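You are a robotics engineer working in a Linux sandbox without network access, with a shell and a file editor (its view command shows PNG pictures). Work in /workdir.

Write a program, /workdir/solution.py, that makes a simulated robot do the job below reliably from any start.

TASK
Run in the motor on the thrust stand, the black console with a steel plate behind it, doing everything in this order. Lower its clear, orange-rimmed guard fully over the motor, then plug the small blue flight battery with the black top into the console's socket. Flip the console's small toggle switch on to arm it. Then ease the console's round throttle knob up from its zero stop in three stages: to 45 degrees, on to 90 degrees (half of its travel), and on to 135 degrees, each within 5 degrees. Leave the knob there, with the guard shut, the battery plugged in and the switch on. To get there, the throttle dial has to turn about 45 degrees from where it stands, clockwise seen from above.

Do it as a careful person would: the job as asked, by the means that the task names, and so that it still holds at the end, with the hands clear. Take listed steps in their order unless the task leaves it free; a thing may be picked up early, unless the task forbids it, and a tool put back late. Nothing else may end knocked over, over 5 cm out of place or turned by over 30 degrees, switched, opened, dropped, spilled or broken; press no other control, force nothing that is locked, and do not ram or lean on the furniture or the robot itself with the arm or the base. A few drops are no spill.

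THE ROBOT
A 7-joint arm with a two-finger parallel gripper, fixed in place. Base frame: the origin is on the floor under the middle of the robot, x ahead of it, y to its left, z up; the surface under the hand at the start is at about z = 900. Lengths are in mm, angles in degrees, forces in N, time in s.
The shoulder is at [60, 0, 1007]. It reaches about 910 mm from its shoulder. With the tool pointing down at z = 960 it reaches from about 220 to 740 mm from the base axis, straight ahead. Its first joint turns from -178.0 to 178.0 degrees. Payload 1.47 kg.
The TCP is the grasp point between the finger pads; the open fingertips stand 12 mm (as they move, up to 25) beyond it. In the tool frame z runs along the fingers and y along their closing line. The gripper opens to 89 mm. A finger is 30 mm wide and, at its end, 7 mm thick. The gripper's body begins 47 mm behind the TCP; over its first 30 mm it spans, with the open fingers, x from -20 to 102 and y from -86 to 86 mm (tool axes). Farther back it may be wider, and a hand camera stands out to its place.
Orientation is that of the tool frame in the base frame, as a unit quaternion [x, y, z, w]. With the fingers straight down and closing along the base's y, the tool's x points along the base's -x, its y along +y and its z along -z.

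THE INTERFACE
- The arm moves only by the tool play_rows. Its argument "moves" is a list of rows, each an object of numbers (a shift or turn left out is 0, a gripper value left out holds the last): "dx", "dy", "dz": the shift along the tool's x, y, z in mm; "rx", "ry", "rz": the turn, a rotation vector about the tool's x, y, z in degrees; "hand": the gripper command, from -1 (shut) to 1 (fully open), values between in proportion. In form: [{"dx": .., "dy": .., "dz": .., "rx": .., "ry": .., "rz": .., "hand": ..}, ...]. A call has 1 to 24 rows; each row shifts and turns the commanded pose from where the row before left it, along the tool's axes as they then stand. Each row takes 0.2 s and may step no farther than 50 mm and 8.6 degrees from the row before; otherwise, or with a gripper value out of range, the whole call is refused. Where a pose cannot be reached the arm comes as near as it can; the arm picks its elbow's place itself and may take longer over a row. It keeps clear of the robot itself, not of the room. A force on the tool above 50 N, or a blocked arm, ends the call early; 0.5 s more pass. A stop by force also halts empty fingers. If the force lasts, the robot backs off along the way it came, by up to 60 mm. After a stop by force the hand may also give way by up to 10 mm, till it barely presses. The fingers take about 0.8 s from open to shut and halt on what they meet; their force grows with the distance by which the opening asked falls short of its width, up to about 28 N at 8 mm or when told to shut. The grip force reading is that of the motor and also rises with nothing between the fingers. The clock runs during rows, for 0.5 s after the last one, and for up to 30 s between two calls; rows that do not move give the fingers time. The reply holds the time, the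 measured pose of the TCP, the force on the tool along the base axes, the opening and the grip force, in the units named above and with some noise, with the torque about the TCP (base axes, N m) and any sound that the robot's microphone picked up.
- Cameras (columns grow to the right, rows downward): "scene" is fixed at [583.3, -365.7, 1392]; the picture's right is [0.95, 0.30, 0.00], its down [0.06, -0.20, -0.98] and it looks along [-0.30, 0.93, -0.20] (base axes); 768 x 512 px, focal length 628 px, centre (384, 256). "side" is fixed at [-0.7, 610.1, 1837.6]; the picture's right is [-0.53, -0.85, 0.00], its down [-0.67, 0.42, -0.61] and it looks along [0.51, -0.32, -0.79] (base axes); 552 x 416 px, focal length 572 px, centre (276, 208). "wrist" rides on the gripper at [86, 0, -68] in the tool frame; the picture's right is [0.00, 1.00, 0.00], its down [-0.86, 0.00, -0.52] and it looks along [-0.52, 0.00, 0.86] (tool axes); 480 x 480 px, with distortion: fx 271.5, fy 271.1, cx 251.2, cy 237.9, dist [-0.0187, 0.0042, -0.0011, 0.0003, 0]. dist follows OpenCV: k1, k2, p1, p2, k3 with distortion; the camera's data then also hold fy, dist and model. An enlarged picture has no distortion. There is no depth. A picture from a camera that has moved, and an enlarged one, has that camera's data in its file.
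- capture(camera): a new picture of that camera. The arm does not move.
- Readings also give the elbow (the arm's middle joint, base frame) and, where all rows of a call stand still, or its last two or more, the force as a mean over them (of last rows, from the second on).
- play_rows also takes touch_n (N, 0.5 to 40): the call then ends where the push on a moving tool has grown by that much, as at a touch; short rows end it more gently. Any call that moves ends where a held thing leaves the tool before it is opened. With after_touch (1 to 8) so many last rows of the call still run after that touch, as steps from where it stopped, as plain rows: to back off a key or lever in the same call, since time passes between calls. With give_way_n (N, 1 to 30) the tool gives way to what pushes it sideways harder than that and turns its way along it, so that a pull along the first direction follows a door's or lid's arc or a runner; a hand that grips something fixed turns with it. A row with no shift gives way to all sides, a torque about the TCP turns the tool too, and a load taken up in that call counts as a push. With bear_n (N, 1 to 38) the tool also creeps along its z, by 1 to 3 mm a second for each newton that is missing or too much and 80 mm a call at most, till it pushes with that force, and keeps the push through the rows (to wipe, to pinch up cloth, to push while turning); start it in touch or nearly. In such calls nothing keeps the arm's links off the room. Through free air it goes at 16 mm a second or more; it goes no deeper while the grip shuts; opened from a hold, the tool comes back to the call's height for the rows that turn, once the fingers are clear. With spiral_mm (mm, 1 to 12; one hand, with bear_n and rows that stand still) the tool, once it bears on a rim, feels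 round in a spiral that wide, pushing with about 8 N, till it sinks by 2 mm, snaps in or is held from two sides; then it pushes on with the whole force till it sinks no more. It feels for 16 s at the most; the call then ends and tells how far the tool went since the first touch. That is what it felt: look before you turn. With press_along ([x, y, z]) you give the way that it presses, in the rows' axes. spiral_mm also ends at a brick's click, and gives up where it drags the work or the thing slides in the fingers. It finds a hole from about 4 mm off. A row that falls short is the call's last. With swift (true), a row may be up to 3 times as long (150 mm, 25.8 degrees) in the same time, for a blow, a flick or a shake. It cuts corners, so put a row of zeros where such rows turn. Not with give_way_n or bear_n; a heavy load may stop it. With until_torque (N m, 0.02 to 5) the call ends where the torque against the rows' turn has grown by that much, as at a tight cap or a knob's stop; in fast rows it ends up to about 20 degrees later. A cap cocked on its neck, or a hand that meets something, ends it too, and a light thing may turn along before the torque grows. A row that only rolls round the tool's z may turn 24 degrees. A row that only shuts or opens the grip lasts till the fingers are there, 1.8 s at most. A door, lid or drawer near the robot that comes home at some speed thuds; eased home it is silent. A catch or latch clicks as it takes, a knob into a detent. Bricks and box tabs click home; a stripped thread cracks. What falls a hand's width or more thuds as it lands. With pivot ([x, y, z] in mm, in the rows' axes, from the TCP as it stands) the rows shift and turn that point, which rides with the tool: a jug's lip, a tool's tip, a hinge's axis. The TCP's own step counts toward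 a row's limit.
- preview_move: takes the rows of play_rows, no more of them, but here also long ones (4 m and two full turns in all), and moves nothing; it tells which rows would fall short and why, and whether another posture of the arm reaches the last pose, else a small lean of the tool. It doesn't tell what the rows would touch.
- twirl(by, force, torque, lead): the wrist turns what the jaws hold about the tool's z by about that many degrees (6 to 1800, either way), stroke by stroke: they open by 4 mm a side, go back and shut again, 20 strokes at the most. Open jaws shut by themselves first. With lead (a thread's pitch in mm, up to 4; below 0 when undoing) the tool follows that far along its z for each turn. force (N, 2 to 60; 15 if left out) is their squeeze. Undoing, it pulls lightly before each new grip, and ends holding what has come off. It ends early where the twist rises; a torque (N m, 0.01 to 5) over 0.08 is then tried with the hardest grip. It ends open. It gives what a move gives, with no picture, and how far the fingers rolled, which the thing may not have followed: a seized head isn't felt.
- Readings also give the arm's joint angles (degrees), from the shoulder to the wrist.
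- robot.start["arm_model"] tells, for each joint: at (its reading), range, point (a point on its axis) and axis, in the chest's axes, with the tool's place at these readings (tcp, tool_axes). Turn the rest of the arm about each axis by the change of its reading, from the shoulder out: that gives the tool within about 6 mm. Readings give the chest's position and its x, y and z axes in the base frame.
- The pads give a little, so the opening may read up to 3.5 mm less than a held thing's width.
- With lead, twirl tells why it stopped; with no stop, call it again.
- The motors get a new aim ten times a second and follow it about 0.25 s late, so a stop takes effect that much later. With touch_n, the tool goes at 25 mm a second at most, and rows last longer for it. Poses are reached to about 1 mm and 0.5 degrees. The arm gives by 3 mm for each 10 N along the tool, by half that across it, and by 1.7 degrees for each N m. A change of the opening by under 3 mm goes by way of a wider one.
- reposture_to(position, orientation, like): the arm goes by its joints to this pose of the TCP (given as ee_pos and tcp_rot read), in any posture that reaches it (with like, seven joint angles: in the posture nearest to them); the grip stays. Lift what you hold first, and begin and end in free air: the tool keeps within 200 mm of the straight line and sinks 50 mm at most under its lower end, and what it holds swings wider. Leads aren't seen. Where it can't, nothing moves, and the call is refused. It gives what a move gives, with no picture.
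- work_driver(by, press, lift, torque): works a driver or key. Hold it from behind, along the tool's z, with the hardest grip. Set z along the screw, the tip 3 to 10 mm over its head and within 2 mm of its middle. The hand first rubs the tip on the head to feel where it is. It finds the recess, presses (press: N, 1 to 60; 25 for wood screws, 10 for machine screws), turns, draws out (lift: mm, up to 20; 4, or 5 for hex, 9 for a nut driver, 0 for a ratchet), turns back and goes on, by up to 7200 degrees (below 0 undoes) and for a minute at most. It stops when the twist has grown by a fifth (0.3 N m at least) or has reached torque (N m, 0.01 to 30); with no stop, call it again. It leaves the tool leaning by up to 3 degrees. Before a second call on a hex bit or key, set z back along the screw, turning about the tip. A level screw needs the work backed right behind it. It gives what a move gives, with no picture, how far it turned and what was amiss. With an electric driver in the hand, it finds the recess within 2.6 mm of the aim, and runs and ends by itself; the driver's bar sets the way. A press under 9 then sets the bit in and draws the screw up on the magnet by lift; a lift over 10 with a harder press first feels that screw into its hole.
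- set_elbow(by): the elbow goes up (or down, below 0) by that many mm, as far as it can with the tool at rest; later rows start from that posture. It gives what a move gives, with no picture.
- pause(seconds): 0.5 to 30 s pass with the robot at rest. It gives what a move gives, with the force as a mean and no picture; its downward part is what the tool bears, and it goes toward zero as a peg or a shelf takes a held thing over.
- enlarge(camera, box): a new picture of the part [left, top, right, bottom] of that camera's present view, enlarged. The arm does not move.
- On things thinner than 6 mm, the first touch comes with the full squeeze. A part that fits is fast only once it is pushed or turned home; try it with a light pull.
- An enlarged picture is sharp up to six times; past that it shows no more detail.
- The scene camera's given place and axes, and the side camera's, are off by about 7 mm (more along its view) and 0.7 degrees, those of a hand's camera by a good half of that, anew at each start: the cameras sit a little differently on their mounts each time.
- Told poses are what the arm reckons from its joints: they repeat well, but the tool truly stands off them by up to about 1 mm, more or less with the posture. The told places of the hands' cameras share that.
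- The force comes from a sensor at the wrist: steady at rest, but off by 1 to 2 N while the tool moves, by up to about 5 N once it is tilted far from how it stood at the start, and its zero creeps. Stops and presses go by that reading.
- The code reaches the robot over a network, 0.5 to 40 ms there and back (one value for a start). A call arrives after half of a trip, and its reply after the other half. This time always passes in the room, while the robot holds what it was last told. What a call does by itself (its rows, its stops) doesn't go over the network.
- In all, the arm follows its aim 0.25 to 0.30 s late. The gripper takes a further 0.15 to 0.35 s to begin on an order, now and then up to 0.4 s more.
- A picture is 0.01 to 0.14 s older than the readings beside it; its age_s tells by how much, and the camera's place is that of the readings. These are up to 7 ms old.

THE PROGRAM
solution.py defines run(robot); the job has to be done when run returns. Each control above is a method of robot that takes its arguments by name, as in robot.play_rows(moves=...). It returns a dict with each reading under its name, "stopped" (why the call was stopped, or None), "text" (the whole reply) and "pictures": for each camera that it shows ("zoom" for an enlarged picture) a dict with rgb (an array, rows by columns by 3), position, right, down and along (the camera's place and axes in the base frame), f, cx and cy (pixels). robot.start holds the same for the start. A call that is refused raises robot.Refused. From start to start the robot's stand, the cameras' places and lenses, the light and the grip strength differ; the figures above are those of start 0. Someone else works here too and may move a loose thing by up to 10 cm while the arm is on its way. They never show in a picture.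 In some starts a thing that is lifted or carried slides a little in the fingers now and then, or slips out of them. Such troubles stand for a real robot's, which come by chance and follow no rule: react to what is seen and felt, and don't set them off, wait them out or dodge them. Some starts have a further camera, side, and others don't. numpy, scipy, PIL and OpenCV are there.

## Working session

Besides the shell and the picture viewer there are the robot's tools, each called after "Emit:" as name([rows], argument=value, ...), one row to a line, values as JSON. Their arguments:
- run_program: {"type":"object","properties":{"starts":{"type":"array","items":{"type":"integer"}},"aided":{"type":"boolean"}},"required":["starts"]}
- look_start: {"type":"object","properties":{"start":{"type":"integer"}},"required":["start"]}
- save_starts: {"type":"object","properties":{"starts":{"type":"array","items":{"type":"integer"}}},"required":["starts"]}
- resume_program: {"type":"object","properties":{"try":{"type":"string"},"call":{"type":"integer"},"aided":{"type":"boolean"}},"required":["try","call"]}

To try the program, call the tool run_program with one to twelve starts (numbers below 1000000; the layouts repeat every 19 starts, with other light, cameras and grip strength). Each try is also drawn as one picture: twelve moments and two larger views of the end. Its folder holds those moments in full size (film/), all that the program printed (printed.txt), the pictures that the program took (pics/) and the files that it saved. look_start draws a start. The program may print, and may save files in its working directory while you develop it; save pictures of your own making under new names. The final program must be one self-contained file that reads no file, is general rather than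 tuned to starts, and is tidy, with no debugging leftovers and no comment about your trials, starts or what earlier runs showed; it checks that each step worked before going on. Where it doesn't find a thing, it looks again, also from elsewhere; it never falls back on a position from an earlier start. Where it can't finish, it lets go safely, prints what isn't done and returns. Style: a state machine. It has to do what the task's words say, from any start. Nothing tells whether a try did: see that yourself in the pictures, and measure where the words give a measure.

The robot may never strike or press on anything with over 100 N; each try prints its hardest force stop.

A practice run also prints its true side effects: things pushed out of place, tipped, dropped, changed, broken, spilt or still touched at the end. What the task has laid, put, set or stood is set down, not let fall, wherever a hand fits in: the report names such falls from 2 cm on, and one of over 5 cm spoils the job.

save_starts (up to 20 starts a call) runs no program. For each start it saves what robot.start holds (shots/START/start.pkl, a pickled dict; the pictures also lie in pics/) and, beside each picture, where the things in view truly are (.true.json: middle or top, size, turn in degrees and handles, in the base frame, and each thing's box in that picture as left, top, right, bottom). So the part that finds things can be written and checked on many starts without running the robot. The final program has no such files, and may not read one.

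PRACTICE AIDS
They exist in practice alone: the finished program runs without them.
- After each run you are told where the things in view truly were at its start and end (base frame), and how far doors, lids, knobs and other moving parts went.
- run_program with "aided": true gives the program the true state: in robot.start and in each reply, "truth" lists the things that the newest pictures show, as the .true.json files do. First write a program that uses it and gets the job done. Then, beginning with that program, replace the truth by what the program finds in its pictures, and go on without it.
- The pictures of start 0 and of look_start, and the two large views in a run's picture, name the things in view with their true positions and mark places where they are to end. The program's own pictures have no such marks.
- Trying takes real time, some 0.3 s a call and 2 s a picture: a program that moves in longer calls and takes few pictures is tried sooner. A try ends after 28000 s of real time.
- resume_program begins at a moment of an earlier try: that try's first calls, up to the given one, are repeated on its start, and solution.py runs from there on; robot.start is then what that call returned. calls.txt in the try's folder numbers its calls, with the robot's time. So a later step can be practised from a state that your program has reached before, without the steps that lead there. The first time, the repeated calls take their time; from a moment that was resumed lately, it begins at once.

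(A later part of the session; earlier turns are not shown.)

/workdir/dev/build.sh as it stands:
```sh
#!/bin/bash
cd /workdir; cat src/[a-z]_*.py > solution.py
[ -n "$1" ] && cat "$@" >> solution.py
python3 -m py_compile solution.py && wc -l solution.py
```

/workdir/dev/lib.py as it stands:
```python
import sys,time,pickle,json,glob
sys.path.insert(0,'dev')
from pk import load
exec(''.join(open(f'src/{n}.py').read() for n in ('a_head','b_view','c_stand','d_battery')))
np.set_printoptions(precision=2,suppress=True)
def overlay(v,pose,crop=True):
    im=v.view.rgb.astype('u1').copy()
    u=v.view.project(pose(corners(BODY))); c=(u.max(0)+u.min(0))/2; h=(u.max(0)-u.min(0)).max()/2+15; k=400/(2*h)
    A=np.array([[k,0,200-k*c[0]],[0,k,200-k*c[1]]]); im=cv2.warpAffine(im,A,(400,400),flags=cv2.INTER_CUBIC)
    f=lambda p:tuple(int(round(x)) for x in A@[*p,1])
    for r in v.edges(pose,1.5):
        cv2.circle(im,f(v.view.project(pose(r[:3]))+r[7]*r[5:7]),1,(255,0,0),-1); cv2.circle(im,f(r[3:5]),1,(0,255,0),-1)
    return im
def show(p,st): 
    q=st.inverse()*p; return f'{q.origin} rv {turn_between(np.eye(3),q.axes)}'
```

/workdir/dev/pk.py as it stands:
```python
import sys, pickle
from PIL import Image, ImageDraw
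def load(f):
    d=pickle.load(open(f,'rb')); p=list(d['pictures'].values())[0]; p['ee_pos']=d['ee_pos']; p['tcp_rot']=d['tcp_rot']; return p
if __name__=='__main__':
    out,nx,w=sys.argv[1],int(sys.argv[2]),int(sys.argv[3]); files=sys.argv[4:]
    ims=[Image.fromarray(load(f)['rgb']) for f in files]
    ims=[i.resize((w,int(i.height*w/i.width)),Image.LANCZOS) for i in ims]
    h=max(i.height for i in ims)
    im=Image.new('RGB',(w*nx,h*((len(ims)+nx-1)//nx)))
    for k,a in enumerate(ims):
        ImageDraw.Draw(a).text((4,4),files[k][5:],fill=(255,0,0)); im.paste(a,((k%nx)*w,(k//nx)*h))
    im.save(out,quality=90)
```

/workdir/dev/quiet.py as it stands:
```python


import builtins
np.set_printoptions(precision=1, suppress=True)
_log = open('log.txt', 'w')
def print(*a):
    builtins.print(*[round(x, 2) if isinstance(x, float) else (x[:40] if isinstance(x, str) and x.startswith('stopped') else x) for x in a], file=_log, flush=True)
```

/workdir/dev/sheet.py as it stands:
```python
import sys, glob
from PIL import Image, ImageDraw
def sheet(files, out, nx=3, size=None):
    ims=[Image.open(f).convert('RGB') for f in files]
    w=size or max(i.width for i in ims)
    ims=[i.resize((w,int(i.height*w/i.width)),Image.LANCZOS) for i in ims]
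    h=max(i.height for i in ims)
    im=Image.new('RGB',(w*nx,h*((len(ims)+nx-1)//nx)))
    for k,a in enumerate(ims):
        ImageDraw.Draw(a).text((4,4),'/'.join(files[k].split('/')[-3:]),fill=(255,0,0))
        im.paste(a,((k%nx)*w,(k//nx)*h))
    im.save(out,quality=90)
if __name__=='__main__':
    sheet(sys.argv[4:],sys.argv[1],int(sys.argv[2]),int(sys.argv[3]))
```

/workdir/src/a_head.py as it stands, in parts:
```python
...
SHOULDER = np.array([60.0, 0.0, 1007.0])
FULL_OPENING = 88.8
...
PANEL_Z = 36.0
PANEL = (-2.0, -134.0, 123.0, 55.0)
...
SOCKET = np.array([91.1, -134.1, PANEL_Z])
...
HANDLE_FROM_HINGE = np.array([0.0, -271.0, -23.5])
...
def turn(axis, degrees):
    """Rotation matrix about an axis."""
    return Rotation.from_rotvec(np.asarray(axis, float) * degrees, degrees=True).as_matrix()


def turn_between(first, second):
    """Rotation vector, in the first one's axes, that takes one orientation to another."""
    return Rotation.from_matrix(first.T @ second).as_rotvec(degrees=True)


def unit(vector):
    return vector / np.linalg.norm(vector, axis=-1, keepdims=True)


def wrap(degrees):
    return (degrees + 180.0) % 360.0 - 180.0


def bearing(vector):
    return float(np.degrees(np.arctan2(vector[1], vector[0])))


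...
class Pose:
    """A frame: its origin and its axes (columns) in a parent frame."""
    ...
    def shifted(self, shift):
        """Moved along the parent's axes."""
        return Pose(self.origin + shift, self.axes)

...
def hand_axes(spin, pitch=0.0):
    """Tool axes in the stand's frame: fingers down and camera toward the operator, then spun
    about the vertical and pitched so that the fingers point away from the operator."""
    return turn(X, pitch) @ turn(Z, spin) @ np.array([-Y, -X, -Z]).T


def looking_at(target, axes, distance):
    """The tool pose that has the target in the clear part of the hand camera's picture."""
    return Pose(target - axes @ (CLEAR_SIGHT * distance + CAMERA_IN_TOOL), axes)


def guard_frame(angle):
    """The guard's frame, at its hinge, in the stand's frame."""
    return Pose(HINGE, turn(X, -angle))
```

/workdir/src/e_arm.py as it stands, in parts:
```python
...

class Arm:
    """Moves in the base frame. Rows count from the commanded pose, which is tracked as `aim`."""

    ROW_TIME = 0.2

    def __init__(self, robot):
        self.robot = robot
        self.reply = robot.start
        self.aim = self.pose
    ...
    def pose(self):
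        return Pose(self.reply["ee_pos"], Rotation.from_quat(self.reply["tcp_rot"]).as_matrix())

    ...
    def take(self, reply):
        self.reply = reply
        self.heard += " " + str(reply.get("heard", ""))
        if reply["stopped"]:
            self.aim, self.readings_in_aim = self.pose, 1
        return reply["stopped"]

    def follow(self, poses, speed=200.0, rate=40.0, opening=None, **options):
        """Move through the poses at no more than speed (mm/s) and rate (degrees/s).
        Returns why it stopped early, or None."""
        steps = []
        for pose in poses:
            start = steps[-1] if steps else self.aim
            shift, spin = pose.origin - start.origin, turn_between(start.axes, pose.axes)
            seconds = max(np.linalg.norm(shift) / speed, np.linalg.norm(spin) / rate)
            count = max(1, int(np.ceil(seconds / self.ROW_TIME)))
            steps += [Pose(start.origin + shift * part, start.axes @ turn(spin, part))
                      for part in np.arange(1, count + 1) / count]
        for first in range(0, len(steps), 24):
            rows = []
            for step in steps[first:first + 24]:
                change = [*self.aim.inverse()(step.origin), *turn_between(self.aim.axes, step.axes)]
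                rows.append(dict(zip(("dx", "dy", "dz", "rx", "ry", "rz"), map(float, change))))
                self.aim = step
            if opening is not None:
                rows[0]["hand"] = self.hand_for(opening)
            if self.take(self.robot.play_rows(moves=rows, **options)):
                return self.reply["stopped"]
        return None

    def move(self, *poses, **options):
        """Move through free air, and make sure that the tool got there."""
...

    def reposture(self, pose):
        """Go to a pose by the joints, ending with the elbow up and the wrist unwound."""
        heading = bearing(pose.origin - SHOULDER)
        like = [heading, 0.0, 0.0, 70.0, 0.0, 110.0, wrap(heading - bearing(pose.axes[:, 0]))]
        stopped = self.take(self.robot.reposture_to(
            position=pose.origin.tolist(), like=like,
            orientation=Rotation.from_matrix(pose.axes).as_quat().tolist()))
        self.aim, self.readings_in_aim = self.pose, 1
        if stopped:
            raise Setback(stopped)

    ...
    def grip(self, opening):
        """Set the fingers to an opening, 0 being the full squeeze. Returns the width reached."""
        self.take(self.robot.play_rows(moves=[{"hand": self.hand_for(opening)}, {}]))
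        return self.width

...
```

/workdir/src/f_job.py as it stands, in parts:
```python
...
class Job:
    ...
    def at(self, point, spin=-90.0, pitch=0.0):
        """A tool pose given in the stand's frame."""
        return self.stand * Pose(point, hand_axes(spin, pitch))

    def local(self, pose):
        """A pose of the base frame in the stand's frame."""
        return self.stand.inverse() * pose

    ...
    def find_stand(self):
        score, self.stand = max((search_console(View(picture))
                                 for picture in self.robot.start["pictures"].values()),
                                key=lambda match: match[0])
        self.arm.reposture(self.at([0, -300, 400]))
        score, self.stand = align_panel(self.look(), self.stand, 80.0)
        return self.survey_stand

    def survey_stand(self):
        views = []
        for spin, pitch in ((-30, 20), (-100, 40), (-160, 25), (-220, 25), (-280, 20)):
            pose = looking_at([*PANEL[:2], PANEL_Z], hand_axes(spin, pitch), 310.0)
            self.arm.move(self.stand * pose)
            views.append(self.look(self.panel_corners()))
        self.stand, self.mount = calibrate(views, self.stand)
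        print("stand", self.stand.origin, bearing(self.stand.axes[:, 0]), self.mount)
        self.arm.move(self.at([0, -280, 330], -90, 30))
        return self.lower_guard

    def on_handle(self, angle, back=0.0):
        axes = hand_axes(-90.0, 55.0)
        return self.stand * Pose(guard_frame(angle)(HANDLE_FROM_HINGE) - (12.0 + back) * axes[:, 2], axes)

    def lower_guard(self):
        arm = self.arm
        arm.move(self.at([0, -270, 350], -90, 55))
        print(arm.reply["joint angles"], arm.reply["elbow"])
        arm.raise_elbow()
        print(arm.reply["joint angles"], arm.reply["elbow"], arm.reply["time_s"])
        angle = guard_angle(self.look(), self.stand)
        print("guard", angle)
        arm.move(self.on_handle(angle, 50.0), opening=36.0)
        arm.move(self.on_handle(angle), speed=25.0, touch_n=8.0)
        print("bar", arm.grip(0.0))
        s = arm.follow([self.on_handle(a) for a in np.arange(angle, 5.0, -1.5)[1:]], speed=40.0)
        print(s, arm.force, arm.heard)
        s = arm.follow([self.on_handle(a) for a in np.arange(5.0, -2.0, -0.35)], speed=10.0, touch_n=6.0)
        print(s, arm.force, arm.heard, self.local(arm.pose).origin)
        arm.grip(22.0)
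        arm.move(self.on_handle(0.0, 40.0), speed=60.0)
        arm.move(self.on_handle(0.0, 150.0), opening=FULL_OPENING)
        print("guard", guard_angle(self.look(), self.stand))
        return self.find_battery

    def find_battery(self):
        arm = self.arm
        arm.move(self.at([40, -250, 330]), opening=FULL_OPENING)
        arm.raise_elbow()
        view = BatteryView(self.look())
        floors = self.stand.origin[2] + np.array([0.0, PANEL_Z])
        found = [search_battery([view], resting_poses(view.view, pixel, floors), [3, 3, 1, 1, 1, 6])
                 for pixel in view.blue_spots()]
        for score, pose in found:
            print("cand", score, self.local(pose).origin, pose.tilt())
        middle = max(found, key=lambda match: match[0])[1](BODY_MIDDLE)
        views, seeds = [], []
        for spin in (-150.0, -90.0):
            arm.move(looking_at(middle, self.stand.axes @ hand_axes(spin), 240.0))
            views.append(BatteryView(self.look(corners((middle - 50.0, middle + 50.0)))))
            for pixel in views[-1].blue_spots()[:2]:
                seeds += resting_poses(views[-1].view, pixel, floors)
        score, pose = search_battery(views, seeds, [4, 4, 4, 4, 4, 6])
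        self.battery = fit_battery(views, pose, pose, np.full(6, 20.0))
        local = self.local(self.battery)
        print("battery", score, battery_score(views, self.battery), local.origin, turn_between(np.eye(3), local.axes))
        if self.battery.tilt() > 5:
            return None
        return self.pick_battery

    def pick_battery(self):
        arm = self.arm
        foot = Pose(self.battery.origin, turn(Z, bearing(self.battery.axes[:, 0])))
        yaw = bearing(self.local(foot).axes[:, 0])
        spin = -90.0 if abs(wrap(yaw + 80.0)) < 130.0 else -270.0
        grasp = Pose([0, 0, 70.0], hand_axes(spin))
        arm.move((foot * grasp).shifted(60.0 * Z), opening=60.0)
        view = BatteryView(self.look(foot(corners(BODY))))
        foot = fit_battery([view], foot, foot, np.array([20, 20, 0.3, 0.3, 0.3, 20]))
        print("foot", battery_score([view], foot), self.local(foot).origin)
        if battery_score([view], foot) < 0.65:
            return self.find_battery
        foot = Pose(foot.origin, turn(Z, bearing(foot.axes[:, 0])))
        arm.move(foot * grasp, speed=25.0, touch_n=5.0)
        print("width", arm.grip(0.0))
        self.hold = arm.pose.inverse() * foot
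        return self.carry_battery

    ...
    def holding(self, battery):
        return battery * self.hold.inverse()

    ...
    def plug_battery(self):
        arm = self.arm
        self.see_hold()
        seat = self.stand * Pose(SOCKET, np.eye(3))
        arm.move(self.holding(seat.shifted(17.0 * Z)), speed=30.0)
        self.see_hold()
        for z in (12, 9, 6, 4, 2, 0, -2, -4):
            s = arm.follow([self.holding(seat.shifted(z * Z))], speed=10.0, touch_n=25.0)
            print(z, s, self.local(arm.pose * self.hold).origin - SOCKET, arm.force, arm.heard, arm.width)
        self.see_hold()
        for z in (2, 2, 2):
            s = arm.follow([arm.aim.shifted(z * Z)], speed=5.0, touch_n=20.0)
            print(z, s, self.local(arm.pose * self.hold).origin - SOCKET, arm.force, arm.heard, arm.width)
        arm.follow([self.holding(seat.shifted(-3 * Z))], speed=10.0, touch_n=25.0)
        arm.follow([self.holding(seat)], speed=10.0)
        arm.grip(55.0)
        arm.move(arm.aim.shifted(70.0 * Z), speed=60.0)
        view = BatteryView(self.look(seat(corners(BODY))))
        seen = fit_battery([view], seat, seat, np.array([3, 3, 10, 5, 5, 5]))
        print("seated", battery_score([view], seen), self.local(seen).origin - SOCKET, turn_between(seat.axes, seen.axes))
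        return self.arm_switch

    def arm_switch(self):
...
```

```bash
cd /workdir; cat runs/006_start*/log.txt; wc -l src/*.py
```

```text
STATE find_stand 0.0 [92.1, -24.6, -42.1, 55.4, -26.0, 140.4, -148.0]
STATE survey_stand 7.2 [-32.8, 23.2, -8.1, 23.8, 4.5, 133.1, -82.0]
stand [ 628.9 -457.8  899.9] -134.78 [-0.6  3.4  1.   0.   0.3 -0.7  0.1]
SETBACK the arm fell short of a pose
STATE find_stand 0.0 [42.3, 3.5, 0.0, 40.2, -0.1, 136.2, -137.6]
STATE survey_stand 5.7 [48.9, 2.2, 5.0, 55.2, -0.2, 122.8, -81.3]
stand [494.1 523.9 900.2] -44.66 [ 1.5 -2.6 -0.2  0.2  0.1 -0.7  0.2]
SETBACK the arm fell short of a pose
  130 src/a_head.py
   88 src/b_view.py
  172 src/c_stand.py
  206 src/d_battery.py
   98 src/e_arm.py
  228 src/f_job.py
  922 total
```

```bash
cd /workdir; python3 - <<'EOF'
p='src/e_arm.py'; s=open(p).read()
s=s.replace('''    def reposture(self, pose):
        """Go to a pose by the joints, ending with the elbow up and the wrist unwound."""
        heading = bearing(pose.origin - SHOULDER)
        like = [heading, 0.0, 0.0, 70.0, 0.0, 110.0, wrap(heading - bearing(pose.axes[:, 0]))]
''','''    def travel(self, pose, **options):
        """Move through free air, spinning the way that the last joint allows."""
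        roll = wrist_roll(self.aim) - wrist_roll(pose)
        halfway = Pose((self.aim.origin + pose.origin) / 2, turn(Z, roll / 2) @ self.aim.axes)
        self.move(*([halfway] if abs(roll) > 120.0 else []), pose, **options)

    def reposture(self, pose):
        """Go to a pose by the joints, ending with the elbow up and the wrist unwound."""
        like = [bearing(pose.origin - SHOULDER), 0.0, 0.0, 70.0, 0.0, 110.0, wrist_roll(pose)]
''')
s=s.replace('''class Arm:''','''def wrist_roll(pose):
    """About where the last joint stands for a tool pose, with the elbow up."""
    return wrap(bearing(pose.origin - SHOULDER) - bearing(pose.axes[:, 0]))


class Arm:''')
open(p,'w').write(s)
p='src/f_job.py'; s=open(p).read()
s=s.replace("self.arm.move(self.at([0, -280, 330], -90, 30))","self.arm.travel(self.at([0, -280, 330], -90, 30))").replace("self.at([0, -300, 400])","self.at([0, -320, 370])").replace("arm.move((foot * grasp).shifted(60.0 * Z), opening=60.0)","arm.travel((foot * grasp).shifted(110.0 * Z), opening=60.0); arm.move((foot * grasp).shifted(45.0 * Z))").replace("arm.move(self.at([40, -250, 330]), opening","arm.travel(self.at([40, -250, 330]), opening")
open(p,'w').write(s)
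EOF
dev/build.sh dev/quiet.py
```

```text
939 solution.py
```

Emit:
run_program(starts=[3,1])

```text
start 3: the program ran to its end; ended at 53 s after 28 calls; force stops 0; side effects: none; picture: runs/007_start3/film.png
truly, at the start (base frame, mm): propeller guard middle [553.0, 582.0, 1110.0], turned to 60.0 degrees (shut 0.0, open 100.0); thrust stand middle [494.0, 523.0, 923.0], turned -45.0 degrees; arming switch middle [413.0, 382.0, 951.0], turned to -0.0 degrees (shut 0.0, open 40.0); throttle dial middle [324.0, 472.0, 944.0], turned to 0.0 degrees (shut 0.0, open 180.0); flight battery middle [455.0, 243.0, 939.0], turned -45.0 degrees
truly, at the end (base frame, mm): propeller guard middle [529.0, 557.0, 985.0], turned to -0.0 degrees (shut 0.0, open 100.0); thrust stand middle [494.0, 523.0, 923.0], turned -45.0 degrees; arming switch middle [413.0, 382.0, 951.0], turned to -0.0 degrees (shut 0.0, open 40.0); throttle dial middle [324.0, 472.0, 944.0], turned to 0.0 degrees (shut 0.0, open 180.0); flight battery middle [455.0, 243.0, 939.0], turned -45.0 degrees; cell tester button middle [556.0, 203.0, 923.0], slid to -0.0 (shut 0.0, open 2.0); propeller nut middle [530.0, 559.0, 971.0], turned -45.0 degrees; thrust stand motor middle [530.0, 559.0, 954.0], turned to -0.0 degrees (shut 0.0, open 360.0); cell tester middle [587.0, 234.0, 916.0], turned -45.0 degrees; small anticlockwise propeller middle [253.0, 580.0, 904.0], turned 45.0 degrees; small anticlockwise propeller middle [616.0, 383.0, 904.0], turned -45.0 degrees; ultrasonic bath start button middle [244.0, 654.0, 941.0], slid to -0.0 (shut 0.0, open 2.0)
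truly, parts that move: propeller guard turns from 0 (shut) to 100 (open) degrees: 60 at the start, -0 to 60 on the way, -0 at the end; arming switch turns from 0 (shut) to 40 (open) degrees: -0 at the start, -0 to -0 on the way, -0 at the end; throttle dial turns from 0 (shut) to 180 (open) degrees: 0 at the start, 0 to 0 on the way, 0 at the end; thrust stand motor turns from 0 (shut) to 360 (open) degrees: -0 at the start, -0 to -0 on the way, -0 at the end; ultrasonic bath start button slides from 0 (shut) to 2 (open) mm: -0 at the start, -0 to -0 on the way, -0 at the end; cell tester button slides from 0 (shut) to 2 (open) mm: -0 at the start, -0 to -0 on the way, -0 at the end; ultrasonic bath lid turns from 0 (shut) to 100 (open) degrees: -0 at the start, -0 to -0 on the way, -0 at the end; charger mode dial turns from 0 (shut) to 120 (open) degrees: 0 at the start, 0 to 0 on the way, 0 at the end

start 1: the program ran to its end; ended at 153 s after 109 calls; force stops 0; side effects: none; picture: runs/007_start1/film.png
truly, at the start (base frame, mm): propeller guard middle [687.0, -518.0, 1110.0], turned to 60.0 degrees (shut 0.0, open 100.0); thrust stand middle [629.0, -459.0, 923.0], turned -135.0 degrees; throttle dial middle [578.0, -288.0, 944.0], turned to 0.0 degrees (shut 0.0, open 180.0)
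truly, at the end (base frame, mm): propeller guard middle [663.0, -494.0, 985.0], turned to -0.0 degrees (shut 0.0, open 100.0); thrust stand middle [629.0, -459.0, 923.0], turned -135.0 degrees; arming switch middle [495.0, -384.0, 951.0], turned to 40.0 degrees (shut 0.0, open 40.0); throttle dial middle [579.0, -288.0, 944.0], turned to 134.7 degrees (shut 0.0, open 180.0); flight battery middle [473.0, -432.0, 976.0], turned -135.0 degrees; propeller nut middle [665.0, -495.0, 971.0], turned -166.0 degrees; small anticlockwise propeller middle [686.0, -218.0, 904.0], turned -45.0 degrees; thrust stand motor middle [665.0, -495.0, 954.0], turned to 25169.4 degrees (shut 0.0, open 360.0); cell tester button middle [309.0, -521.0, 923.0], slid to -0.0 (shut 0.0, open 2.0); ultrasonic bath start button middle [760.0, -208.0, 941.0], slid to -0.0 (shut 0.0, open 2.0); cell tester middle [340.0, -551.0, 916.0], turned -135.0 degrees; small anticlockwise propeller middle [489.0, -580.0, 904.0], turned -135.0 degrees
truly, parts that move: propeller guard turns from 0 (shut) to 100 (open) degrees: 60 at the start, -0 to 60 on the way, -0 at the end; throttle dial turns from 0 (shut) to 180 (open) degrees: 0 at the start, 0 to 134.7 on the way, 134.7 at the end; arming switch turns from 0 (shut) to 40 (open) degrees: -0 at the start, -0 to 40 on the way, 40 at the end; thrust stand motor turns from 0 (shut) to 360 (open) degrees: -0 at the start, -0 to 25169.4 on the way, 25169.4 at the end; ultrasonic bath start button slides from 0 (shut) to 2 (open) mm: -0 at the start, -0 to -0 on the way, -0 at the end; cell tester button slides from 0 (shut) to 2 (open) mm: -0 at the start, -0 to -0 on the way, -0 at the end; ultrasonic bath lid turns from 0 (shut) to 100 (open) degrees: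 -0 at the start, -0 to -0 on the way, -0 at the end; charger mode dial turns from 0 (shut) to 120 (open) degrees: 0 at the start, 0 to 0 on the way, 0 at the end
```

```bash
cd /workdir; cat runs/007_start*/log.txt
```

```text
STATE find_stand 0.0 [92.1, -24.6, -42.1, 55.4, -26.0, 140.4, -148.0]
STATE survey_stand 7.1 [-16.1, 3.1, -20.6, 61.1, 1.4, 116.2, -81.0]
stand [ 629.1 -457.8  899.5] -134.75 [-0.6  3.1  1.4  0.   0.3 -0.7  0.1]
STATE lower_guard 25.4 [-33.5, -23.3, 0.8, 107.9, -6.2, 66.2, -77.0]
[-36.5, -35.7, 3.0, 129.0, -14.2, 33.2, -70.4] [-41.0, 78.9, 1276.1]
[-36.5, -35.6, 3.0, 129.0, -14.2, 33.2, -70.4] [-40.8, 77.9, 1276.0] 27.6
guard 59.91
bar 7.9
None [2.  1.  0.9]                
stopped in row 20: the force on the tool [ 0.2 -0.4  0.9]                  [  -0.7 -106.   102.4]
guard 0.29
STATE find_battery 51.1 [-21.9, -23.8, -17.6, 142.1, -61.6, 10.4, -30.6]
cand 0.87 [ 174.3 -230.8   -0.1] 5.29
battery 0.88 0.87 [ 169.5 -230.3   -0.1] [ 0.  -0.1 -0. ]
STATE pick_battery 58.8 [-12.3, 7.6, -47.2, 90.0, 5.5, 84.8, -105.2]
foot 0.86 [ 169.3 -230.5   -0.2]
width 34.7
STATE carry_battery 66.5 [-8.5, 9.9, -50.0, 108.6, 8.3, 65.3, -106.9]
lifted 34.7 68.0
over 34.7 70.2
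STATE plug_battery 70.2 [-16.6, 29.3, -42.6, 74.6, 19.4, 83.5, -102.5]
hold 0.84 [ 0.2 -1.3 -0.7] [0.2 0.6 0.3] 34.7 [-0.2 -0.2 -1.4]
hold 0.84 [-0.2 -0.2  0.2] [-0.2  0.2 -0.1] 34.7 [ 0.  -0.2 -1.8]
12 None [ 0.2  0.1 12.4] [ 0.1 -0.3 -1.6]                                 34.7
9 None [0.4 0.4 8.9] [-0.1 -0.2 -1.6]                                  34.7
6 None [0.5 0.5 6.4] [-0.1 -0.3  0.1]                                   34.7
4 None [0.4 0.5 6.3] [0.9 0.1 3.1]                                    34.7
2 None [0.1 0.6 4.3] [0.2 0.  3.2]                                     34.7
0 None [0.1 0.6 4.3] [-0.4  0.9  6.3]                                      34.7
-2 None [0.4 0.4 1.7] [1.1 0.2 5.2]                                       34.7
-4 None [ 0.4  0.6 -0.3] [-0.1  0.1  5.8]                                       snap 34.7
hold 0.83 [-0.6 -0.1  0.1] [-0.3  0.3 -0. ] 34.7 [-0.1  0.1  5.8]
2 None [-0.2  0.4 -0.3] [ 0.3 -0.1  3.1]                                       snap  34.7
2 None [-0.3  0.5 -0.3] [ 0.3 -0.7 -1.1]                                       snap   34.7
2 None [-0.2  0.3 -0.3] [ 0.1 -0.9 -6.6]                                       snap    34.7
seated 0.87 [0.6 0.5 0.3] [ 0.  -0.8 -0.1]
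STATE arm_switch 86.3 [-17.9, 30.5, -43.6, 65.3, 19.4, 90.9, -101.6]
switch stopped in row 15: the force on the tool [  41.8 -160.2   76.6] [-0.9  0.6  0.5]  click
STATE turn_knob 103.1 [-9.2, 27.3, -45.7, 68.7, 19.3, 91.4, -96.4]
knob -0.13 22.9 [-0.1 -0.4  0.9]
None [ 1.5 -0.9  4.3]
knob 45.16 23.2 [ 0.2 -0.2  0.2]
None [ 4.3 -1.8  0. ]
knob 89.77 23.6 [-0.6 -0.2  0.2]
None [ 3.9 -1.5 -0.1]
knob 134.65
guard 0.32
STATE find_stand 0.0 [42.3, 3.5, 0.0, 40.2, -0.1, 136.2, -137.6]
STATE survey_stand 5.7 [45.9, -8.5, 6.7, 74.0, 1.3, 114.3, -81.7]
stand [494.3 524.1 900. ] -44.71 [ 1.4 -2.7  0.3  0.2  0.1 -0.6  0.2]
STATE lower_guard 23.8 [33.4, -34.0, 14.5, 114.3, 7.4, 69.0, -88.6]
[35.6, -47.7, 14.2, 134.9, 10.3, 36.9, -89.7] [-96.0, -95.9, 1241.9]
[44.6, -46.3, 8.3, 135.0, -0.8, 36.4, -81.5] [-70.9, -118.1, 1247.0] 26.3
guard 59.88
bar 8.1
None [-0.8  4.2  0.4]                
stopped in row 20: the force on the tool [-3.8  0.8  0.4]                  [  -1.2 -107.5  102. ]
guard -0.07
STATE find_battery 50.8 [-17.0, -40.2, 41.8, 134.2, -108.1, -38.7, 30.9]
SETBACK the arm fell short of a pose
```

```bash
cd /workdir; r=runs/007_start1; ls $r/pics/*.png | sed 's/.*\///' | tr '\n' ' '; python3 dev/sheet.py v/a.jpg 5 340 $(ls $r/pics/*.png | tail -15)
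```

```text
000_scene.png 000_side.png 000_wrist.png 003_wrist.png 005_zoom.png 007_zoom.png 010_zoom.png 012_zoom.png 014_zoom.png 020_wrist.png 033_wrist.png 037_wrist.png 039_zoom.png 042_zoom.png 045_zoom.png 052_zoom.png 054_zoom.png 064_zoom.png 074_zoom.png 076_zoom.png 078_zoom.png 079_zoom.png 088_zoom.png 090_zoom.png 091_zoom.png 096_zoom.png 107_zoom.png 118_zoom.png 128_zoom.png 131_wrist.png 
```

View /workdir/v/a.jpg

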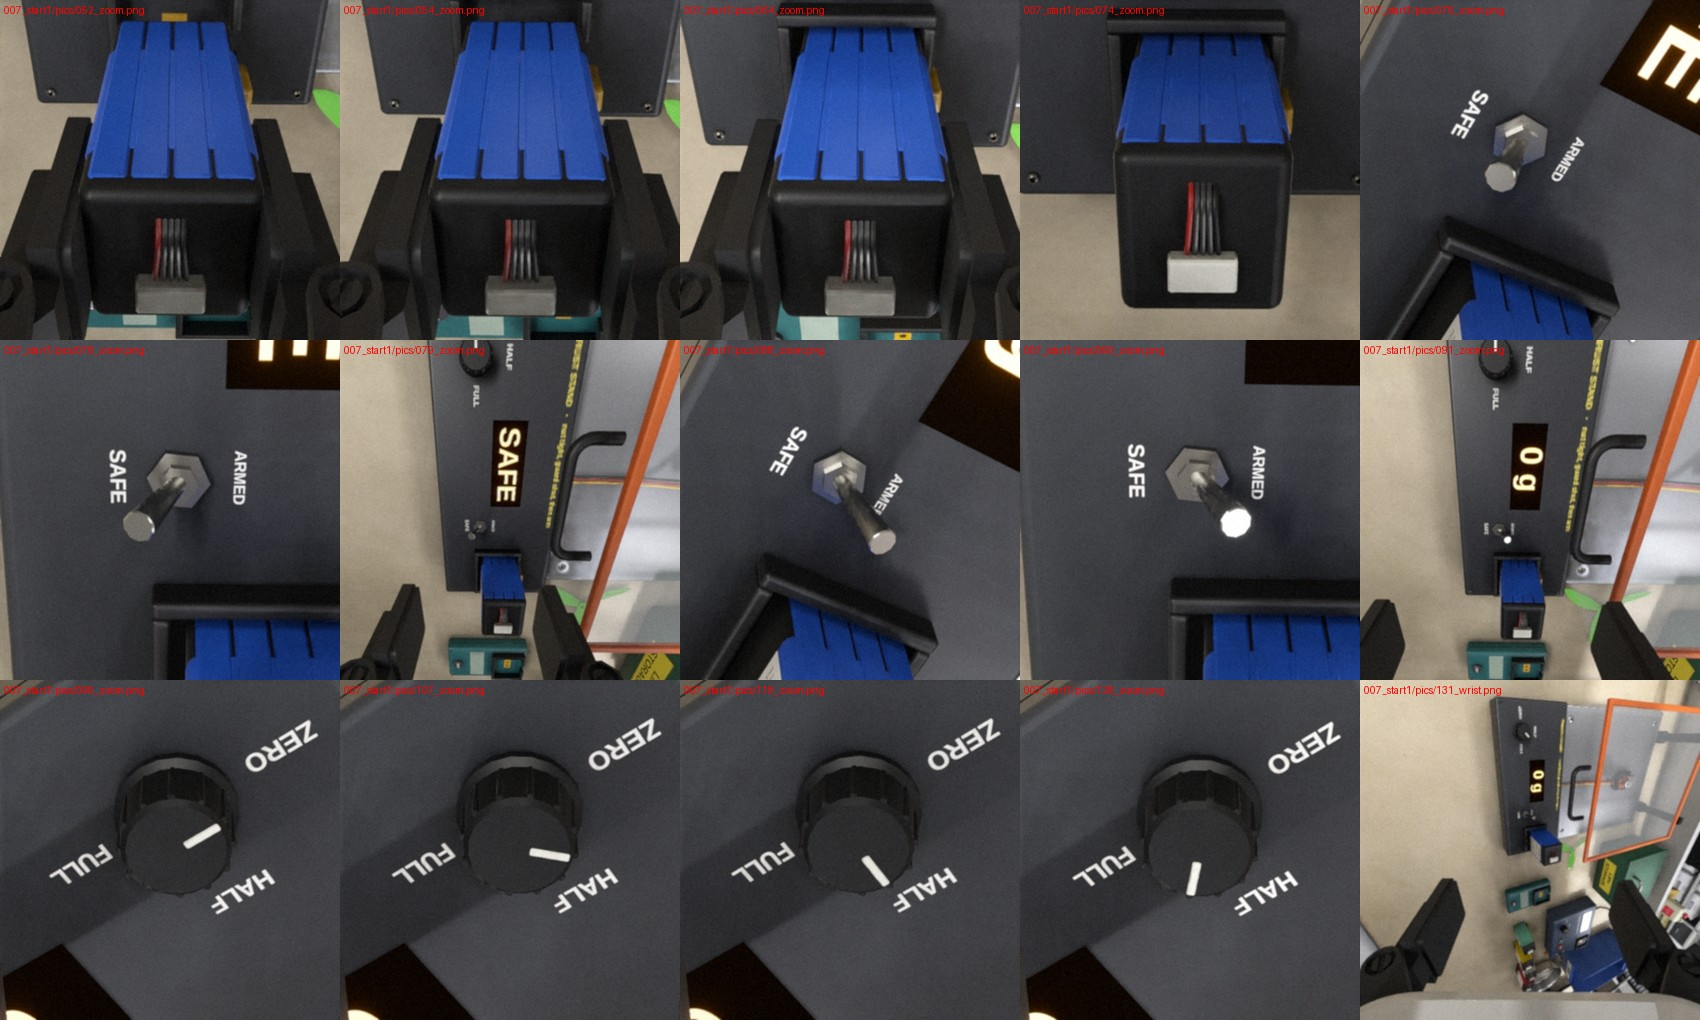

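```bash
cd /workdir; cat > dev/kin.py <<'EOF'
from lib import *
M=pickle.load(open('shots/0/start.pkl','rb'))['arm_model']
def fk(q):
    T=Pose([0,0,1007],np.eye(3))
    for a,a0,p,ax in zip(q,M['at'],M['point'],M['axis']):
        R=turn(unit(np.array(ax)),a-a0); T=T*Pose(p-R@p,R)
    return T*Pose(M['tcp'],Rotation.from_matrix(np.array(M['tool_axes']).T).as_matrix())
def ik(P,j3=0):
    h=bearing(P.origin-SHOULDER)
    def c(q):
        T=fk(q); return np.r_[T.origin-P.origin,5*turn_between(T.axes,P.axes),q[2]-j3,.01*q[4]]
    r=least_squares(c,[h,0,0,90,0,70,wrap(h-bearing(P.axes[:,0]))]); return r.x,np.linalg.norm(r.fun[:6])
LAY={'A':Pose([494,523,900],turn(Z,-45)),'B':Pose([629,-459,900],turn(Z,-135)),'C':Pose([593,-423,900],turn(Z,-135))}
if __name__=='__main__':
    np.set_printoptions(precision=0,linewidth=200)
    for n in 'AB':
        for ang,pitch,back in ((60,55,0),(60,45,0),(60,50,50),(30,45,0),(0,55,0),(0,55,40),(0,45,0),(0,45,35),(0,40,0),(0,40,35)):
            ax=hand_axes(-90,pitch); P=LAY[n]*Pose(guard_frame(ang)(HANDLE_FROM_HINGE)-(12+back)*ax[:,2],ax)
            q,e=ik(P); print(n,ang,pitch,back,q,round(e,1))
        for spin,pitch in ((-30,20),(-100,40),(-100,35),(-160,25),(-280,20)):
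            q,e=ik(LAY[n]*looking_at([*PANEL[:2],PANEL_Z],hand_axes(spin,pitch),310.)); print(n,'view',spin,pitch,q,round(e,1))
EOF
python3 dev/kin.py
```

```text
A 60 55 0 [ 51.   8.  -0.  88. -10.  29. -78.] 0.0
A 60 45 0 [ 51.  14.  -0.  73.  -6.  48. -81.] 0.0
A 60 50 50 [ 52.   4.  -0.  84.  -8.  42. -80.] 0.0
A 30 45 0 [ 52.  -6.   0. 115. -11.  26. -75.] 0.0
A 0 55 0 [  64.    3.   -0.  135.   55.  -19. -133.] 0.0
A 0 55 40 [ 43.  -7.  -0. 132. -97.  -2.   6.] 0.0
A 0 45 0 [ 48.  -2.   0. 133. -32.   4. -56.] 0.0
A 0 45 35 [ 50.  -9.   0. 137. -25.   8. -62.] 0.0
A 0 40 0 [ 51.  -1.   0. 130. -18.  12. -68.] 0.0
A 0 40 35 [ 51.  -8.   0. 132. -15.  16. -71.] 0.0
A view -30 20 [  57.  -20.    0.  116.   -4.   65. -137.] 0.0
A view -100 40 [ 61. -40.   0. 145. -17.  38. -54.] 0.0
A view -100 35 [ 61. -34.   0. 137. -13.  44. -58.] 0.0
A view -160 25 [ 56. -19.   0. 115.  -5.  59.  -7.] 0.0
A view -280 20 [ 51. -18.   0. 113.  -2.  65. 106.] 0.0
B 60 55 0 [-38.  20.  -0.  72. -11.  33. -77.] 0.0
B 60 45 0 [-38.  29.  -0.  51.  -6.  55. -81.] 0.0
B 60 50 50 [-37.  16.  -0.  69.  -8.  46. -79.] 0.0
B 30 45 0 [-37.   4.  -0. 104. -12.  28. -74.] 0.0
B 0 55 0 [ -25.   13.   -0.  119.   75.  -17. -152.] 0.0
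B 0 55 40 [ -23.    6.    0.  119.   96.  -18. -173.] 0.0
B 0 45 0 [-40.   8.  -0. 122. -31.   7. -55.] 0.0
B 0 45 35 [-39.   1.  -0. 126. -27.   9. -59.] 0.0
B 0 40 0 [-38.   8.  -0. 119. -18.  14. -67.] 0.0
B 0 40 35 [-38.   2.  -0. 122. -16.  17. -69.] 0.0
B view -30 20 [ -33.  -10.    0.  106.   -5.   64. -136.] 0.0
B view -100 40 [-29. -29.   0. 137. -18.  34. -52.] 0.0
B view -100 35 [-29. -24.   0. 129. -13.  42. -57.] 0.0
B view -160 25 [-34.  -9.   0. 106.  -6.  58.  -7.] 0.0
B view -280 20 [-38.  -8.   0. 103.  -3.  65. 108.] 0.0
```

```bash
cd /workdir; python3 - <<'EOF'
p='src/f_job.py'; s=open(p).read()
s=s.replace("axes = hand_axes(-90.0, 55.0)","axes = hand_axes(-90.0, 30.0 + angle / 4.0)").replace("(-100, 40)","(-100, 35)").replace("self.at([0, -270, 350], -90, 55)","self.at([0, -220, 350], -90, 50)")
s=s.replace("arm.move(self.on_handle(0.0, 150.0), opening=FULL_OPENING)","arm.move(self.on_handle(0.0, 140.0), opening=FULL_OPENING)")
s=s.replace('''        print(arm.reply["joint angles"], arm.reply["elbow"])
''','').replace('''        print(arm.reply["joint angles"], arm.reply["elbow"], arm.reply["time_s"])
''','')
a=s.index("        for z in (12, 9"); b=s.index("        arm.grip(55.0)")
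s=s[:a]+'''        s = arm.follow([self.holding(seat.shifted(-5 * Z))], speed=10.0, touch_n=14.0)
        print(s, self.local(arm.pose * self.hold).origin - SOCKET, arm.force, arm.heard, arm.width)
        arm.follow([self.holding(seat)], speed=10.0)
'''+s[b:]
s=s.replace("        return self.arm_switch\n","        return None\n")
open(p,'w').write(s)
p='src/e_arm.py'; s=open(p).read()
s=s.replace('''self.heard += " " + str(reply.get("heard", ""))''','''self.heard += str(reply.get("heard", ""))''')
open(p,'w').write(s)
EOF
dev/build.sh dev/quiet.py
```

```text
931 solution.py
```

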